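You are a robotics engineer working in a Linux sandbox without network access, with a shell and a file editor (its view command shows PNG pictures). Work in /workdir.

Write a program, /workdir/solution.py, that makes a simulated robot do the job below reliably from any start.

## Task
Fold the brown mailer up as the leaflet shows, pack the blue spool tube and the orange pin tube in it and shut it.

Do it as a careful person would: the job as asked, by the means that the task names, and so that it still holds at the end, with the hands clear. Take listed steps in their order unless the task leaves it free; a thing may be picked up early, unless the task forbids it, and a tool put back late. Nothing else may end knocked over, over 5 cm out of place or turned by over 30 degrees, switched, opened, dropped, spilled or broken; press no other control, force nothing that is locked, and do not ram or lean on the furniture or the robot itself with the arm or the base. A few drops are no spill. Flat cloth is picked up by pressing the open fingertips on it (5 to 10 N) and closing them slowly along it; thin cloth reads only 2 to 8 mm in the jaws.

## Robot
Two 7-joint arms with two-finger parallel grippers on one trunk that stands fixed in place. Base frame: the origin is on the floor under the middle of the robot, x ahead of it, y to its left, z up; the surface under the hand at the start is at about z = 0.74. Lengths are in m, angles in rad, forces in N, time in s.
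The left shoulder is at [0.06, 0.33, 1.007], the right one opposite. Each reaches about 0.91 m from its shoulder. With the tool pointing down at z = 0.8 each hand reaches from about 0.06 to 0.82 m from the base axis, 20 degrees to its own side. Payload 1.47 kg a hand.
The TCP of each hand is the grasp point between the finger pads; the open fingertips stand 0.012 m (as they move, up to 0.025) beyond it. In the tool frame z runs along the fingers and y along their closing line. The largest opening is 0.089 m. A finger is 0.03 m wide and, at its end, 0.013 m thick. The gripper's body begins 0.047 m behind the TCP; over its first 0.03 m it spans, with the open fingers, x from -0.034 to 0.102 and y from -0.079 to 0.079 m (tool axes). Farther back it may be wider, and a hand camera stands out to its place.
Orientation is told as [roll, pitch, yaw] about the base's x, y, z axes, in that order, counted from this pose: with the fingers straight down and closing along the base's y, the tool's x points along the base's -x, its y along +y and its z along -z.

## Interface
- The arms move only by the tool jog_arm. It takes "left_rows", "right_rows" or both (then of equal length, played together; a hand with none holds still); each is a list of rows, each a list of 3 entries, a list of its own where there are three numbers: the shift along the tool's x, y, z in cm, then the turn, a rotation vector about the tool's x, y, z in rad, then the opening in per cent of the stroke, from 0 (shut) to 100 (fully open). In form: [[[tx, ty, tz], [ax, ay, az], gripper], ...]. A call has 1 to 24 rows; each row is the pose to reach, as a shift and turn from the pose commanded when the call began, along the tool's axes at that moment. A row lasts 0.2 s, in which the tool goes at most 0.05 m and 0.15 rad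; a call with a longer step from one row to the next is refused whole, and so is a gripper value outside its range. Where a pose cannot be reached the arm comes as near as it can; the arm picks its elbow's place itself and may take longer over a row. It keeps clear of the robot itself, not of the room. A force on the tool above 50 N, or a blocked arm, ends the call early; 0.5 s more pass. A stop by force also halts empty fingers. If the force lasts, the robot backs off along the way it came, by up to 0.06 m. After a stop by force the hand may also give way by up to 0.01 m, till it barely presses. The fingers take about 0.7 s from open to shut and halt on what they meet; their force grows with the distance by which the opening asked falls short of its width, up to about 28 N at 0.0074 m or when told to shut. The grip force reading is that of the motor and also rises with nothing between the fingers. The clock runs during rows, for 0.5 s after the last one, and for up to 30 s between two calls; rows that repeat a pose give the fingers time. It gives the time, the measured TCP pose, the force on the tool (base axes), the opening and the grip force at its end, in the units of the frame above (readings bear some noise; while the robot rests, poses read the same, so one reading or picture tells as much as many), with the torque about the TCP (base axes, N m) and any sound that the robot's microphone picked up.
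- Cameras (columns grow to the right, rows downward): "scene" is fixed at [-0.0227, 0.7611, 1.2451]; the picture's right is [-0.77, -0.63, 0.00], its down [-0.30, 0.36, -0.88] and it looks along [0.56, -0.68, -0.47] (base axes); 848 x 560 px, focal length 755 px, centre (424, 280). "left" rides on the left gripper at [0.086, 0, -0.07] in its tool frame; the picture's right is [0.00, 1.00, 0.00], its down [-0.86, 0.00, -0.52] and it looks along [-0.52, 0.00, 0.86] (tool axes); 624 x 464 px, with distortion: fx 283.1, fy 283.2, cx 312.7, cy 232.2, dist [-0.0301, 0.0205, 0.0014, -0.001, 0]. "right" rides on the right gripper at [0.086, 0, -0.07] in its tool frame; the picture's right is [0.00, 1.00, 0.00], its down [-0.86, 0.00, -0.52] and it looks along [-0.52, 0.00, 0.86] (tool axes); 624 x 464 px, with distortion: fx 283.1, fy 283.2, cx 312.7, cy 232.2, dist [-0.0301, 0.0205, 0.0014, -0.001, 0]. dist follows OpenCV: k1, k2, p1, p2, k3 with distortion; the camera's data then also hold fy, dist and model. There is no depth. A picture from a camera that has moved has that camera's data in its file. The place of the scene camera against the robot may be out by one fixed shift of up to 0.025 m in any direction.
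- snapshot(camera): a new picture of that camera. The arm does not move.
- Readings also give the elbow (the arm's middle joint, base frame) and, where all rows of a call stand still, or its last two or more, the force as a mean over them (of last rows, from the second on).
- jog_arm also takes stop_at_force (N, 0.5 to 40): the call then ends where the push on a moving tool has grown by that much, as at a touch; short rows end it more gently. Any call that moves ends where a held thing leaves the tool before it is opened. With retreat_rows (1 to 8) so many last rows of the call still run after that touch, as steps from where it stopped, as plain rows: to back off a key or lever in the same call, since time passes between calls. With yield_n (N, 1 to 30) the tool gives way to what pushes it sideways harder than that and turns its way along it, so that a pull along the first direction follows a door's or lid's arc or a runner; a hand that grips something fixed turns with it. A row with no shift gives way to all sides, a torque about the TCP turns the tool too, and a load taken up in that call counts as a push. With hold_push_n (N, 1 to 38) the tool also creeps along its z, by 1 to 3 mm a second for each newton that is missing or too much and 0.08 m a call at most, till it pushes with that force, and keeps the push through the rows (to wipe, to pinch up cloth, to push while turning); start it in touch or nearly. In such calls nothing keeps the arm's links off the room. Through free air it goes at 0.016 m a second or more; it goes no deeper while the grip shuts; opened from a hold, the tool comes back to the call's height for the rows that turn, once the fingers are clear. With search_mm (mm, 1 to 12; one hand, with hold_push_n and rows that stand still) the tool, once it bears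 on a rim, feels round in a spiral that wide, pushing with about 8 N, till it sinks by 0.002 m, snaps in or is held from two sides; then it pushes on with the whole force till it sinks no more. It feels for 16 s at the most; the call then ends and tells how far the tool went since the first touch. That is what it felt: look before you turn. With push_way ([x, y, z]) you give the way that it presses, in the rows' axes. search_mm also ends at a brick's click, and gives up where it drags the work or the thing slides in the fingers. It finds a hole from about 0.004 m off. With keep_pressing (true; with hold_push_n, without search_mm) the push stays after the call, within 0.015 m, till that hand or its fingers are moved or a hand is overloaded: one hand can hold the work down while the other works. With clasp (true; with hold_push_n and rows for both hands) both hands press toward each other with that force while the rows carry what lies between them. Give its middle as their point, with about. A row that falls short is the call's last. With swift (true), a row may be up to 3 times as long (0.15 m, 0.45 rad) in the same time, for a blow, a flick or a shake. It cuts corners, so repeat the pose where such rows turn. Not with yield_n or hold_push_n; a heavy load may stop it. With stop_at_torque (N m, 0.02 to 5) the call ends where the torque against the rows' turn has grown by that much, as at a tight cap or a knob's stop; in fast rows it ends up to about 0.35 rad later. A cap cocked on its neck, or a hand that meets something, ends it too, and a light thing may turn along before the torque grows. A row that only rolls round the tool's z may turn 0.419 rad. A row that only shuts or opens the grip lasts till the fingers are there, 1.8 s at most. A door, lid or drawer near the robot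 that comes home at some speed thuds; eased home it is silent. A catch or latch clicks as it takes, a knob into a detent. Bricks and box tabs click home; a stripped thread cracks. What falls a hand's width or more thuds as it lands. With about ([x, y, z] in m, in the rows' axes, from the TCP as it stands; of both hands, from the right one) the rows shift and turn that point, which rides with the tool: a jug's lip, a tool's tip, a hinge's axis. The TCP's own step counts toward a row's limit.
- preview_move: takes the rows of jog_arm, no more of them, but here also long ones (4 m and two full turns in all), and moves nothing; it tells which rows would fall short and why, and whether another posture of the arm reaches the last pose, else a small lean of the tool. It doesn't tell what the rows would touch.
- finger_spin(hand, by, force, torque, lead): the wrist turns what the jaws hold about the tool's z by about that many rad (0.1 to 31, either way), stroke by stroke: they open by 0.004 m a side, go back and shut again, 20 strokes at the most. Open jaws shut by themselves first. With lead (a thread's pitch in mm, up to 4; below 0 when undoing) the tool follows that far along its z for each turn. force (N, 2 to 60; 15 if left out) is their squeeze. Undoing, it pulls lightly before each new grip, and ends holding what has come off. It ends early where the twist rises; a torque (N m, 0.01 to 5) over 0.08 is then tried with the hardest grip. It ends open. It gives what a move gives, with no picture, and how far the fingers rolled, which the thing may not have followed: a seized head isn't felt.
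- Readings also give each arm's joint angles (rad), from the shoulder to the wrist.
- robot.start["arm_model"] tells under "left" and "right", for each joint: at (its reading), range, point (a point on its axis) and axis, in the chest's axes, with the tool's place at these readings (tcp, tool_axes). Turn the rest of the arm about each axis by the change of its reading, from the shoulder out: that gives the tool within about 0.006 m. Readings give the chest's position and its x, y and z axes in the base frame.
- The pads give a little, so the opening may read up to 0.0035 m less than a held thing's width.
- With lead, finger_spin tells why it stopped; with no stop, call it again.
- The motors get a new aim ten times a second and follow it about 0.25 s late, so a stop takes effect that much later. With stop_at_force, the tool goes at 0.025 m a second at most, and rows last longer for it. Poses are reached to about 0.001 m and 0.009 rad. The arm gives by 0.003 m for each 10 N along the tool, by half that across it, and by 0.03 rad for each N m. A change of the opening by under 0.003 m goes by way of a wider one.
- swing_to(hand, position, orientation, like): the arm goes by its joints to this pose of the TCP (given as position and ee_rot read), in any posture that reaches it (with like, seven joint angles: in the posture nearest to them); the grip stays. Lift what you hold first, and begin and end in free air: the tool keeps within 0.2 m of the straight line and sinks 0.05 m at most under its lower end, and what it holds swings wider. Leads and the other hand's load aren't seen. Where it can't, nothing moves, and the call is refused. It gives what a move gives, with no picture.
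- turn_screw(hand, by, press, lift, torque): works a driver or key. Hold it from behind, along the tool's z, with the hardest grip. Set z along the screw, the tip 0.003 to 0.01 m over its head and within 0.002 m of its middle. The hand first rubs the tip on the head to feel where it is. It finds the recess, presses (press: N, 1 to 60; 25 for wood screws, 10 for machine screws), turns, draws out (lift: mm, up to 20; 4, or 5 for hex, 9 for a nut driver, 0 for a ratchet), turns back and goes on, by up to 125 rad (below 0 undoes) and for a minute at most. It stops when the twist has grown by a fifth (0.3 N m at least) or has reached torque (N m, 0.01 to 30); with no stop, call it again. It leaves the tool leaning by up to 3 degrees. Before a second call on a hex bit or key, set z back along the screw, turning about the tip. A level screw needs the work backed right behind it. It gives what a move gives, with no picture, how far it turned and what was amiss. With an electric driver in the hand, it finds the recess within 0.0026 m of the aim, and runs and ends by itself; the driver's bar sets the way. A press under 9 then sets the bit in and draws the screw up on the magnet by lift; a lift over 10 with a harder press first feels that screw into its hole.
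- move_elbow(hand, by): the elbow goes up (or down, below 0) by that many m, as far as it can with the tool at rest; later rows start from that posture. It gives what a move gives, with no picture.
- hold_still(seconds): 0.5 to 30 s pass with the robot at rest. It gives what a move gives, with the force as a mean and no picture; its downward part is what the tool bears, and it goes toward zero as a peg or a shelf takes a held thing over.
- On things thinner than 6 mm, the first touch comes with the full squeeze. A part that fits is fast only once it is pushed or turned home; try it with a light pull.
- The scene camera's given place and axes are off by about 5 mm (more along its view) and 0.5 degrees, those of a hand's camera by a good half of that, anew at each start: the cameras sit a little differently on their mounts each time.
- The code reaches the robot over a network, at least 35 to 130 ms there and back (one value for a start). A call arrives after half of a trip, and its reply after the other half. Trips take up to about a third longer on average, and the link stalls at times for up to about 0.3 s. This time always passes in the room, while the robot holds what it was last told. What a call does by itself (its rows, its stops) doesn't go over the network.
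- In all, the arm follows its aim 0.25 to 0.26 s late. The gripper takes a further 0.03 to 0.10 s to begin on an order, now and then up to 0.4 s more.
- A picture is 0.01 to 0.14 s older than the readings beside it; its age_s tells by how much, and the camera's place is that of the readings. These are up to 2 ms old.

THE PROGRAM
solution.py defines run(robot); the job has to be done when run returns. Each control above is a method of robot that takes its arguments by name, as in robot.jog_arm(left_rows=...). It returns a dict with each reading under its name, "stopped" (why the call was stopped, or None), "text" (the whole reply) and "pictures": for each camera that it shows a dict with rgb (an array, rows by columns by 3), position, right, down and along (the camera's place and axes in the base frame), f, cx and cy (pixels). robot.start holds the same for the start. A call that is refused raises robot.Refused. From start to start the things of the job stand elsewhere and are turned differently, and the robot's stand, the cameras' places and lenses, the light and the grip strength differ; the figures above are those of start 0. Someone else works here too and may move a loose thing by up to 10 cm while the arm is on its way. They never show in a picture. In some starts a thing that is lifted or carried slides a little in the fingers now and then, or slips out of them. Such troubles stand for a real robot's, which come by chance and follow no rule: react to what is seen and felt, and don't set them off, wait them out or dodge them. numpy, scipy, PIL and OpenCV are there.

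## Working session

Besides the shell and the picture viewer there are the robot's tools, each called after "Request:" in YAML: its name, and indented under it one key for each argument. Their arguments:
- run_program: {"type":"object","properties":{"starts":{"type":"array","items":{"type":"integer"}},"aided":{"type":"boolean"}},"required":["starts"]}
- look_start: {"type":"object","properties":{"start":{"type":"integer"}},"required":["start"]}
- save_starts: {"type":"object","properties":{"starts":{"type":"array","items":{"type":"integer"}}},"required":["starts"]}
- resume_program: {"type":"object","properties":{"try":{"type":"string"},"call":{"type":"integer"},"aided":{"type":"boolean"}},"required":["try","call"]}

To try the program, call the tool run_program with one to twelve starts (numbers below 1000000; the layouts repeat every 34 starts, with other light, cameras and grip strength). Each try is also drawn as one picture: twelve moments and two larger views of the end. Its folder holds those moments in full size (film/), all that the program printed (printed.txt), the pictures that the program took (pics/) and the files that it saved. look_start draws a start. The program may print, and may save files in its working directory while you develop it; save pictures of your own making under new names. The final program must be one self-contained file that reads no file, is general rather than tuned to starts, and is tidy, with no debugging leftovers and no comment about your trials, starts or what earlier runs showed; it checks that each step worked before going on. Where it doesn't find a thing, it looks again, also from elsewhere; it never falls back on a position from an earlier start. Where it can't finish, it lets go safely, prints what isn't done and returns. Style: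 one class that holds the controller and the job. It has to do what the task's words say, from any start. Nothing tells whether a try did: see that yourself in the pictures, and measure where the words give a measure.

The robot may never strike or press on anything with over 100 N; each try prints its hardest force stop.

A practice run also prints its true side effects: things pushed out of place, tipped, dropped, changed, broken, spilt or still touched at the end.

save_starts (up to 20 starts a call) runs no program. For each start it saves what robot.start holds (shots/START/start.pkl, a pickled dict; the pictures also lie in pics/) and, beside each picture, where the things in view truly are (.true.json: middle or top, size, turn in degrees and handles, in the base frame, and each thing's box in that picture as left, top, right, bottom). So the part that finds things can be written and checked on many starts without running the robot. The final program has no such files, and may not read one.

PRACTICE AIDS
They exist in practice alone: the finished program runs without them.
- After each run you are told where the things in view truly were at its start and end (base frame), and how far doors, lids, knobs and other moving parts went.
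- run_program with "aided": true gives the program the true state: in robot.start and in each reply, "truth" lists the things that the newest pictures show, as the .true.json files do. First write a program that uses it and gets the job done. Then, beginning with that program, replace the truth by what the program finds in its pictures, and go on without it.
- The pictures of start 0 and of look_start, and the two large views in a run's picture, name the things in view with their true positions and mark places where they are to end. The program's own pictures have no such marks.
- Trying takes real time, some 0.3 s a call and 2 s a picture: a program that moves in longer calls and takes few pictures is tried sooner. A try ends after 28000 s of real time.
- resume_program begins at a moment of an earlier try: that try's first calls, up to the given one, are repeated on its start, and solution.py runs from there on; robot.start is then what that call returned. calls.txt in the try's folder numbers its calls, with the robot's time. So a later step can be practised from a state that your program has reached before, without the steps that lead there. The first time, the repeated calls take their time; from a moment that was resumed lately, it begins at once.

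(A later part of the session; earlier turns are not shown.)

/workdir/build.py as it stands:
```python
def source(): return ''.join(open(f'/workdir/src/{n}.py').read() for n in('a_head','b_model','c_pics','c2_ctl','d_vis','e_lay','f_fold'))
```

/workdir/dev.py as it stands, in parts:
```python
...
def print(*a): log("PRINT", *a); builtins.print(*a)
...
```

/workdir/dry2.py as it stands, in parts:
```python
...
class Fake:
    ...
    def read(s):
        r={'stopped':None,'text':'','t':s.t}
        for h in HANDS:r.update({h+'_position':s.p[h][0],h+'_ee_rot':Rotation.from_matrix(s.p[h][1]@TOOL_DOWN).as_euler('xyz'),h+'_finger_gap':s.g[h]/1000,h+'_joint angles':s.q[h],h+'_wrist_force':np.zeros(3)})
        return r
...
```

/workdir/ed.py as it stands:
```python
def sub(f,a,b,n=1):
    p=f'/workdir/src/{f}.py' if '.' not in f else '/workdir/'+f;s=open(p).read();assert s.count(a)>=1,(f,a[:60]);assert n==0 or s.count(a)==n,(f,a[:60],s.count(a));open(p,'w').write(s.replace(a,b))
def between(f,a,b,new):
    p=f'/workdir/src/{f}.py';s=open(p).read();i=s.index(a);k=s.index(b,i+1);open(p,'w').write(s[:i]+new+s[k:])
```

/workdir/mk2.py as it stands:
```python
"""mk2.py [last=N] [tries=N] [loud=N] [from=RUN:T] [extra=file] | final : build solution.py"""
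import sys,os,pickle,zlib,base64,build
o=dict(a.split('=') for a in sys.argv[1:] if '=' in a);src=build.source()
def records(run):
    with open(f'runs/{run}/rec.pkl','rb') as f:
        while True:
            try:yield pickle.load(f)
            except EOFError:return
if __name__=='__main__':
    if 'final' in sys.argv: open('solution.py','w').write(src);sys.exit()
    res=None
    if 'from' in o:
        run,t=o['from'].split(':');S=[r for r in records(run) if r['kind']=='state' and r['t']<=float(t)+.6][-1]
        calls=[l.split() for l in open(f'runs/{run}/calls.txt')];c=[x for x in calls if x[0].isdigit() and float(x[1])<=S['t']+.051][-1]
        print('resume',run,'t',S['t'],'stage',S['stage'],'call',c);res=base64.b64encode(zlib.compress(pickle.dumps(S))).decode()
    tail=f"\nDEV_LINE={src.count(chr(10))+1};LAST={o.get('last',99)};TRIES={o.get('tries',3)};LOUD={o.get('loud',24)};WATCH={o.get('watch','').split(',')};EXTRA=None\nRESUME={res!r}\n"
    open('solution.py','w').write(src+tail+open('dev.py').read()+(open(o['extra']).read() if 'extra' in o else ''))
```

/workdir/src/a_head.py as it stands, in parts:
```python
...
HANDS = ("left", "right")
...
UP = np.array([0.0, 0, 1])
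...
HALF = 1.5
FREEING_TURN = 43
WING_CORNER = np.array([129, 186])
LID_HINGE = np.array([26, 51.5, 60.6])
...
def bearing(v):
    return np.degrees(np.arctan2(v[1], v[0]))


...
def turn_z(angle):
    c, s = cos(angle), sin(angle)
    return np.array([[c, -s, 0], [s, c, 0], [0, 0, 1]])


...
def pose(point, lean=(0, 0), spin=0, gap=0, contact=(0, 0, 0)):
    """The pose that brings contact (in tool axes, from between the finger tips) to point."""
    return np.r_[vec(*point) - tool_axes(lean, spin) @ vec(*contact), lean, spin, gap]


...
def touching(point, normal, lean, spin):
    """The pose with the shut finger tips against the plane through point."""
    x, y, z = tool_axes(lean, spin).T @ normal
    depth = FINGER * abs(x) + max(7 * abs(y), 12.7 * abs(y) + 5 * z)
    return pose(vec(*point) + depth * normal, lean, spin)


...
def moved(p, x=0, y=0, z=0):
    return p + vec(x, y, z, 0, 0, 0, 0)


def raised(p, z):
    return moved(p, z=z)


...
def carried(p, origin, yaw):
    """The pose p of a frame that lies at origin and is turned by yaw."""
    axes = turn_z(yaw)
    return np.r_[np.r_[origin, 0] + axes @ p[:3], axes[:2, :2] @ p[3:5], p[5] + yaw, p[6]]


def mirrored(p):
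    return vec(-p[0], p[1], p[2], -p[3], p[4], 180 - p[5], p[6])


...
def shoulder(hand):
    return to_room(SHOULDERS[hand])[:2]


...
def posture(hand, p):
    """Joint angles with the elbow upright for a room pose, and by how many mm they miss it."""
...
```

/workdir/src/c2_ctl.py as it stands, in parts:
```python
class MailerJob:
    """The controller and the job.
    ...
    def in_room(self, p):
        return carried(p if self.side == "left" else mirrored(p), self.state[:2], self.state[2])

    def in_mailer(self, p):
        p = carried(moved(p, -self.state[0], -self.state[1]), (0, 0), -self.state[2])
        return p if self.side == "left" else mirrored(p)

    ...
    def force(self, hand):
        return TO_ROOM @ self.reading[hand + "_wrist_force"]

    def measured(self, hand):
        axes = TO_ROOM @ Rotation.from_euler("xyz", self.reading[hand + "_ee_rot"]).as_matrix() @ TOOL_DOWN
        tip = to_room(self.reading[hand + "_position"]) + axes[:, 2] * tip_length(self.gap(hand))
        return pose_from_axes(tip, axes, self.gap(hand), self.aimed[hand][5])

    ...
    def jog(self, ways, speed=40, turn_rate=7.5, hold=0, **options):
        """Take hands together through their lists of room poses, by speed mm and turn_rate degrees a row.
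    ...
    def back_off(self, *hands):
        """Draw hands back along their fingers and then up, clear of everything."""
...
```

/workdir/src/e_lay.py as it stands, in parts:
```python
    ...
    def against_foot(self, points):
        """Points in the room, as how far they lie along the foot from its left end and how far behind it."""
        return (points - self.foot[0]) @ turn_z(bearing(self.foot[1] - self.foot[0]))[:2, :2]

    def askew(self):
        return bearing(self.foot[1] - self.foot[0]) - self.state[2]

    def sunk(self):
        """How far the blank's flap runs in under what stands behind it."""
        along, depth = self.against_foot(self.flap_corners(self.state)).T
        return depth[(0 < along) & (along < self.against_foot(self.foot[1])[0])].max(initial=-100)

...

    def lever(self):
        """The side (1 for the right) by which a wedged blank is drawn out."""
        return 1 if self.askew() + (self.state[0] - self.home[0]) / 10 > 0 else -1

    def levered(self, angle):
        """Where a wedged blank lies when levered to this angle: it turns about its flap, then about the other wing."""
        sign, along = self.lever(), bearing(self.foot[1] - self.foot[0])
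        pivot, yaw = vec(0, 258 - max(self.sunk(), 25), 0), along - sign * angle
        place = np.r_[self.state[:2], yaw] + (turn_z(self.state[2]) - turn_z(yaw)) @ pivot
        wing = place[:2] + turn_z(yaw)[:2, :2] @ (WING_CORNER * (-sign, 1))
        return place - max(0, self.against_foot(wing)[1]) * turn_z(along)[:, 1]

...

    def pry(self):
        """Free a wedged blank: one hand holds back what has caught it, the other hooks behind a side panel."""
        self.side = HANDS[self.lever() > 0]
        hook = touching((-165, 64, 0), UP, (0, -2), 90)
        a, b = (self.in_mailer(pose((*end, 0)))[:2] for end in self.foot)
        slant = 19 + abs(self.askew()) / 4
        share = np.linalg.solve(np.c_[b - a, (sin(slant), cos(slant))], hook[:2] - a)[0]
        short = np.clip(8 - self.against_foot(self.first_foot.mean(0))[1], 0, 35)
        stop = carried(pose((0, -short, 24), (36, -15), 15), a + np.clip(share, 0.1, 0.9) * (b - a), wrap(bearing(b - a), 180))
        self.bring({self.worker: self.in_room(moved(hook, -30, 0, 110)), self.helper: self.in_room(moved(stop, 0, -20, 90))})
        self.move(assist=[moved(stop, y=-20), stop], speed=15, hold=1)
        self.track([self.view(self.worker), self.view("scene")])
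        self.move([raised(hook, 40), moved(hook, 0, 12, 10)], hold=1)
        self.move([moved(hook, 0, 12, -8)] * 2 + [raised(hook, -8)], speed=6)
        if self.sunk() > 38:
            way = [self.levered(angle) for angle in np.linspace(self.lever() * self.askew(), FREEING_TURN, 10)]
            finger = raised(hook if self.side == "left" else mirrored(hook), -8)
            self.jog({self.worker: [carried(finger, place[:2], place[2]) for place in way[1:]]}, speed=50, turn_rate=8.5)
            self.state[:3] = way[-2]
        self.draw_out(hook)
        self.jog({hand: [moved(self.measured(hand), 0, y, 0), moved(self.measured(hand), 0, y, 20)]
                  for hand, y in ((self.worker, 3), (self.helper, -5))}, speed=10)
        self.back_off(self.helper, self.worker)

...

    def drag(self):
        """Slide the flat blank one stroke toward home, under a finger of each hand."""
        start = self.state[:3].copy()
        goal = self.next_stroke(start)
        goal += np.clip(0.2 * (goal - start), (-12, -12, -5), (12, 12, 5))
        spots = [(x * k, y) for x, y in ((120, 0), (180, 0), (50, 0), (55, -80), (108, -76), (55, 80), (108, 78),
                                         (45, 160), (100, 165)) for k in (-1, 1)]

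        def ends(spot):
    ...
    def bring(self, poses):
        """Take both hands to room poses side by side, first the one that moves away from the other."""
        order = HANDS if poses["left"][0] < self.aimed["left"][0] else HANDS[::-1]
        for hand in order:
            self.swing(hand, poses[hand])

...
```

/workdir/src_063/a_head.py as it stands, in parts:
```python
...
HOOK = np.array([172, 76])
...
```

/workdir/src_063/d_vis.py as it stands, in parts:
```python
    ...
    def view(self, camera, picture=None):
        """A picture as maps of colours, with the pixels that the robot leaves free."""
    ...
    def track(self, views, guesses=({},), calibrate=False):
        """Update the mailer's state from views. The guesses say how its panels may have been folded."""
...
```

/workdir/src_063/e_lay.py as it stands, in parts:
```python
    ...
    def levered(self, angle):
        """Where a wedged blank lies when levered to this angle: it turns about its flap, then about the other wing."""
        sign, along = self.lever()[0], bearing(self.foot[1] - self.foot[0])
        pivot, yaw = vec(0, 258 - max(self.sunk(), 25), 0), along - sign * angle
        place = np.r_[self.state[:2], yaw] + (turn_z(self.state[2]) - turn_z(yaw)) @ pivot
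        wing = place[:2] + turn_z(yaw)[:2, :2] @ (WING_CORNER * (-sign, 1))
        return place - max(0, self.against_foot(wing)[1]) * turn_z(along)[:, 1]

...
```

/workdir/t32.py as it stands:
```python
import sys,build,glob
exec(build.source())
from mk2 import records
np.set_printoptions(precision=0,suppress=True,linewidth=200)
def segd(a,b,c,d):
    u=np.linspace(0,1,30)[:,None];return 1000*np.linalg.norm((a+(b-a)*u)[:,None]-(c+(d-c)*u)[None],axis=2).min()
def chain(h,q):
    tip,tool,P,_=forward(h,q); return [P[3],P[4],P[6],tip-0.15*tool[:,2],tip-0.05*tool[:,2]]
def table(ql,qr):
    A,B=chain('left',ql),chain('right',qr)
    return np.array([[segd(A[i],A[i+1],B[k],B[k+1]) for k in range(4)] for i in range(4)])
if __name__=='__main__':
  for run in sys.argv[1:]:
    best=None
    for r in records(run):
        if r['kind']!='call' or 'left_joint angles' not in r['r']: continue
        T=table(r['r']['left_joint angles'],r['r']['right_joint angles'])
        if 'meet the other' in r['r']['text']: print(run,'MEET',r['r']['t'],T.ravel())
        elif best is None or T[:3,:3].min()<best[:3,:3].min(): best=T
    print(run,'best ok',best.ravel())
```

View /workdir/view/m.png

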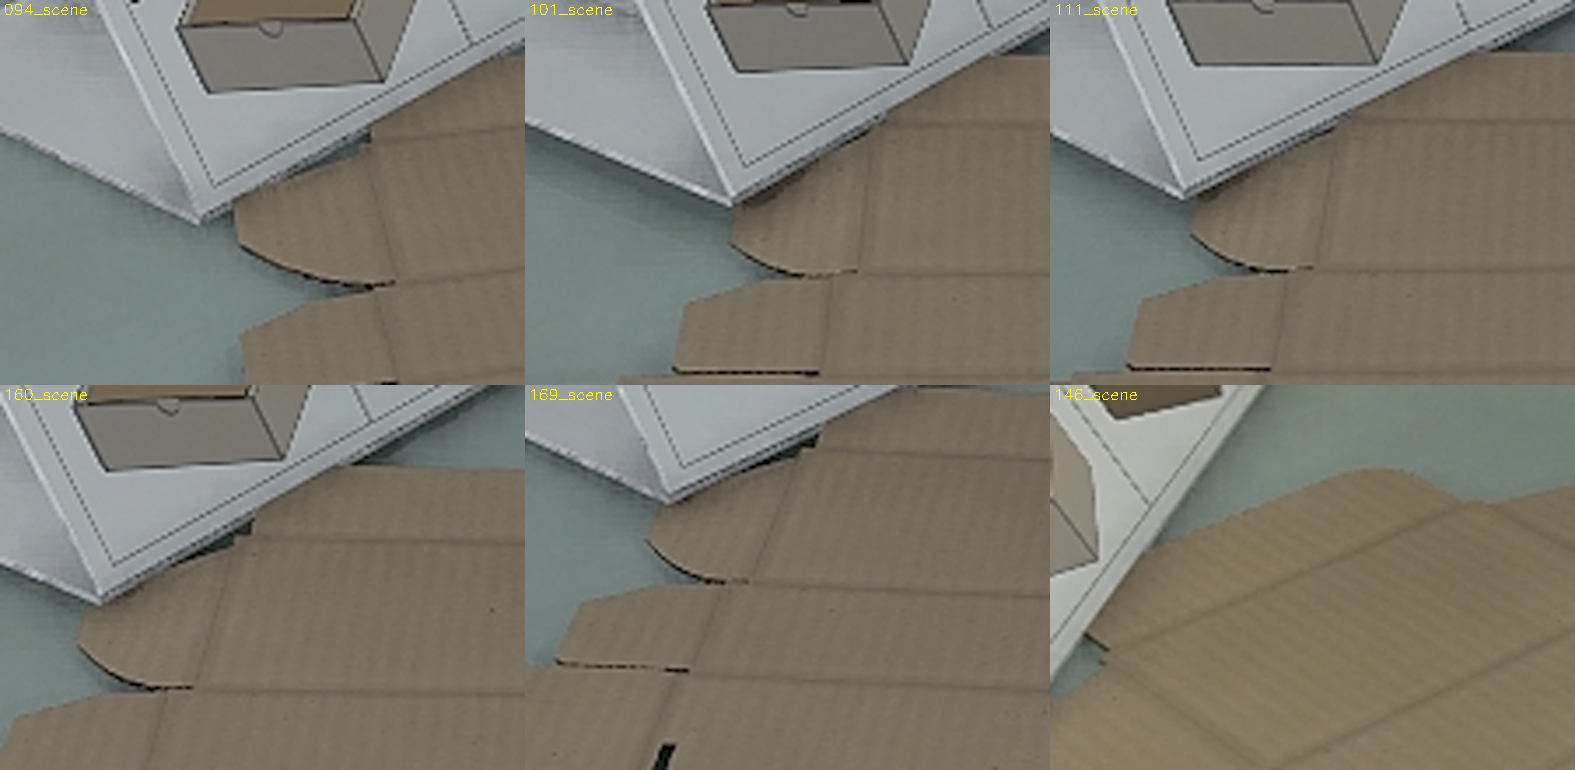

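```bash
cd /workdir; cp -r src src_066
cat > /tmp/e.py <<'EOF'
from ed import *
old=open('src_063/e_lay.py').read()
lever=old[old.index('    def lever(self):'):old.index('    def levered(self, angle):')]
between('e_lay','    def lever(self):','    def levered(self, angle):',lever)
sub('e_lay','sign, along = self.lever(), bearing','sign, along = self.lever()[0], bearing')
sub('a_head','FREEING_TURN = 43\n','HOOK = np.array([170, 63])\nFREEING_TURN = 58\n')
between('e_lay','    def pry(self):','    def drag(self):','''    def lever_finger(self, angle, behind=0):
        """The room pose of the finger that hooks behind a side panel of a wedged blank, levered to this angle."""
        sign, place = self.lever()[0], self.levered(angle)
        far = np.linalg.norm(place[:2] + turn_z(place[2])[:2, :2] @ (HOOK * (sign, 1)) - shoulder(self.worker))
        lean = min(np.interp(angle, (0, 8, 25, 54), (-9, 0, 0, 10)), (700 - far) / 3.2)
        p = touching((HOOK[0], HOOK[1] + behind, 0), UP, (lean, -2), np.interp(angle, (30, 60), (-90, -72)))
        return carried(p if sign > 0 else mirrored(p), place[:2], place[2])

    def pry(self):
        """Lever a wedged blank out: one hand holds back what has caught it, the other draws a side panel away."""
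        sign, extent = self.lever()
        self.side = HANDS[sign < 0]
        short = np.clip(5 - self.against_foot(self.first_foot.mean(0))[1], 0, 30)
        stop = pose((-max(45, extent - 190), -short, 24), (34, -12), 105)
        stop = carried(stop if sign > 0 else mirrored(stop), self.foot[int(sign > 0)], bearing(self.foot[1] - self.foot[0]))
        above = moved(self.in_mailer(self.lever_finger(sign * self.askew())), -70, -short, 110)
        self.bring({self.worker: self.in_room(above), self.helper: moved(stop, 0, -20, 90)})
        self.jog({self.helper: [moved(stop, y=-20), stop]}, speed=15, hold=1)
        self.track([self.view(self.worker), self.view("scene")])
        angle = sign * self.askew()
        on, behind = self.lever_finger(angle), self.lever_finger(angle, 13)
        self.jog({self.worker: [raised(on, 40), raised(behind, 10)]}, hold=1)
        self.jog({self.worker: [raised(behind, -8)] * 2 + [raised(on, -8)]}, speed=6)
        if self.sunk() > 38:
            way = np.arange(angle, 41, 5.3)
            self.jog({self.worker: [raised(self.lever_finger(a), -8) for a in way]}, speed=50, turn_rate=8.5)
            angle = way[-1]
        self.draw_out(angle, stop)
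        self.jog({hand: [moved(self.measured(hand), 0, y, 0), moved(self.measured(hand), 0, y, 20)]
                  for hand, y in ((self.worker, 3), (self.helper, -5))}, speed=10)
        self.back_off(self.helper, self.worker)

    def draw_out(self, angle, stop):
        """Lever a hooked blank on from this angle, slowly and with a bounded pull, until it is out or the finger slips."""
        most, depth = 0, 8
        for _ in range(300):
            _, pull, push = self.force(self.worker) @ turn_z(self.levered(angle)[2])
            most = max(most, pull)
            if angle - pull / 6 > FREEING_TURN or pull < most - 14:
                return
            held = np.linalg.norm(self.force(self.helper))
            angle += min(0.45 if held > 2.5 else 1, (35 - pull) / 8)
            depth = np.clip(depth + 0.45 * (14 - push), 6, 36)
            goal = np.r_[self.lever_finger(angle)[:3] - depth * UP, self.lever_finger(angle - pull / 6)[3:]]
            back = np.clip(0.8 * (stop - self.measured(self.helper))[:3], -6, 6)
            self.jog({self.worker: [goal], self.helper: [moved(self.aimed[self.helper], *back)]}, speed=6, hold=4)

''')
EOF
PYTHONPATH=. python3 /tmp/e.py
cat > t33.py <<'EOF'
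import sys,build
exec(build.source())
from mk2 import records
from t32 import table
np.set_printoptions(precision=2,suppress=True,linewidth=200)
for run,t in (('063_start0',83),('063_start14',61),('063_start22',78),('063_start56',90)):
    d=[r for r in records(run) if r['kind']=='state' and r['d'].get('foot') is not None and r['t']<t+100][-1]['d']
    j=MailerJob.__new__(MailerJob); j.__dict__.update(d); j.side=HANDS[j.lever()[0]<0];print(run,j.state[:3],j.sunk(),j.askew(),j.lever())
    out=[]
    for a in (0,10,20,30,40,50,58,64):
        f=j.lever_finger(a); q,e=posture(j.side,f); out.append('%.2f/%.0f(%d,%d)'%(q[6],e,f[0],f[1]))
    print('  ',*out)
EOF
python3 t33.py
```

```text
063_start0 [-123.19  454.92  -11.65] 43.27377871352365 7.553050707092545 (1, np.float64(249.2437382743594))
   -2.64/0(78,501) -2.62/0(48,476) -2.82/0(12,447) -2.95/0(-26,412) -2.91/0(-67,384) -2.85/0(-108,366) -2.88/0(-140,357) -3.03/0(-164,355)
063_start14 [ 28.89 491.67   2.12] 21.74048941551788 1.1106410038435803 (1, np.float64(279.9256701755626))
   -2.36/0(199,564) -2.43/0(169,535) -2.62/0(133,512) -2.75/0(96,476) -2.73/0(57,444) -2.69/0(16,420) -2.70/0(-16,407) -2.80/0(-39,402)
063_start22 [-183.2   483.44  -29.44] 42.678867819113165 19.956504806025194 (1, np.float64(207.76145427087167))
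   -2.77/0(65,492) -2.74/0(32,470) -2.95/0(-4,454) -3.05/9(-46,425) -3.05/6(-89,401) -3.05/0(-132,386) -3.05/16(-165,381) -3.05/72(-188,381)
063_start56 [-178.44  482.99  -28.78] 42.05723428243693 18.89848818996495 (1, np.float64(211.14069545988752))
   -2.77/0(66,492) -2.74/0(33,470) -2.96/0(-3,454) -3.05/10(-45,425) -3.05/7(-89,402) -3.05/1(-132,387) -3.05/19(-165,382) -3.05/76(-188,382)
```

```bash
cd /workdir; ls; wc -l src/*; cat x8.py; cat pl2.sh; cat mk2.py
```

```text
__pycache__
a.pkl
avg.npy
b.pkl
build.py
calls.py
col.pkl
core0.py
core1.py
dev.py
dry.py
dry2.py
e1.py
e2.py
e3.py
e4.py
e5.py
e6.py
e7.py
e8.py
e9.py
ed.py
f.sed
flatfit.pkl
geo.py
j.py
kin.py
lg.sh
mk.py
mk2.py
mont.py
opt.py
pics
pl.sh
pl2.sh
rect.py
rp.py
runs
shots
sl.sh
solution.py
src
src_044
src_049
src_054
src_058
src_063
src_066
start0
steps.py
steps_v1.py
t1.py
t10.py
t11.py
t12.py
t13.py
t14.py
t15.py
t16.py
t17.py
t18.py
t19.py
t2.py
t20.py
t21.py
t22.py
t23.py
t24.py
t25.py
t26.py
t27.py
t28.py
t29.py
t3.py
t30.py
t31.py
t32.py
t33.py
t34.py
t4.py
t5.py
t6.py
t7.py
t8.py
t9.py
tr.py
view
vt.py
x1.py
x2.py
x3.py
x4.py
x5.py
x6.py
x7.py
x8.py
  239 src/a_head.py
   85 src/b_model.py
  186 src/c2_ctl.py
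  212 src/c_pics.py
  144 src/d_vis.py
  447 src/e_lay.py
  449 src/f_fold.py
 1762 total

def _leaf(s, tag=""):
    L = s.robot.T.get("leaflet"); t = s.true_state()
    if not L: return log("     no leaflet")
    c = to_room(L["centre"]); a = L["yaw"] + 90
    foot = c[:2] + turn_z(a)[:2, :2] @ (0, -96.5); D = lambda p: (turn_z(-a)[:2, :2] @ (t[:2] + turn_z(t[2])[:2, :2] @ p - foot))[1]
    log(f"   t{s.robot.t:.0f} {tag} B", f0(t[:3]), "L", f0(np.r_[c[:2], a]), "rel %.0f fl %.0f %.0f wg %.0f" % (a - t[2], D((-55, 262)), D((55, 262)), max(D((-129, 186)), D((129, 186)))), "old" * (s.robot.t - s.robot.seen["leaflet"] > .1),
        *(f"{h[0]}F{f0(s.force(h) @ turn_z(t[2]))} {f0((s.measured(h)[:3] - np.r_[t[:2], 0]) @ turn_z(t[2]))}" for h in (s.worker, s.helper)))
_rep = Dev.report
def _r(s, tag):
    f = sys._getframe(2)
    if f.f_code.co_name != "draw_out": return _rep(s, tag)
    s.n = getattr(s, "n", 0) + 1; p = np.linalg.norm(s.force(s.helper)[:2])
    if s.n % 12 == 0 or (p < 18 and s.n % 2 == 0) or abs(p - getattr(s, "pp", 0)) > 9 or "pull" not in f.f_locals: _leaf(s)
    s.pp = p
Dev.report = _r
def EXTRA(s):
    s.move(*(opened(s.pose_of(h), 0) for h in (s.worker, s.helper)))
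    s.survey(); _leaf(s, "start")
    for tube in (BLUE, ORANGE): s.park(tube)
    s.survey()
    for _ in range(3):
        log("PRY", s.lever(), "sunk %.0f" % s.sunk())
        try: s.pry()
        except Setback as e: log("  SETBACK", str(e)[:60]); s.back_off(*HANDS)
        s.survey(); _leaf(s, "after")
        if s.sunk() < 0: log("FREE"); break
grep -v "tube\|edge\|^> \|survey\|  track" runs/$1/log.txt | sed -f f.sed | sed 's/  */ /g; s/\.[0-9]\([ )]\)/\1/g' | cut -c1-165 | head -${2:-60}
"""mk2.py [last=N] [tries=N] [loud=N] [from=RUN:T] [extra=file] | final : build solution.py"""
import sys,os,pickle,zlib,base64,build
o=dict(a.split('=') for a in sys.argv[1:] if '=' in a);src=build.source()
def records(run):
    with open(f'runs/{run}/rec.pkl','rb') as f:
        while True:
            try:yield pickle.load(f)
            except EOFError:return
if __name__=='__main__':
    if 'final' in sys.argv: open('solution.py','w').write(src);sys.exit()
    res=None
    if 'from' in o:
        run,t=o['from'].split(':');S=[r for r in records(run) if r['kind']=='state' and r['t']<=float(t)+.6][-1]
        calls=[l.split() for l in open(f'runs/{run}/calls.txt')];c=[x for x in calls if x[0].isdigit() and float(x[1])<=S['t']+.051][-1]
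        print('resume',run,'t',S['t'],'stage',S['stage'],'call',c);res=base64.b64encode(zlib.compress(pickle.dumps(S))).decode()
    tail=f"\nDEV_LINE={src.count(chr(10))+1};LAST={o.get('last',99)};TRIES={o.get('tries',3)};LOUD={o.get('loud',24)};WATCH={o.get('watch','').split(',')};EXTRA=None\nRESUME={res!r}\n"
    open('solution.py','w').write(src+tail+open('dev.py').read()+(open(o['extra']).read() if 'extra' in o else ''))
```

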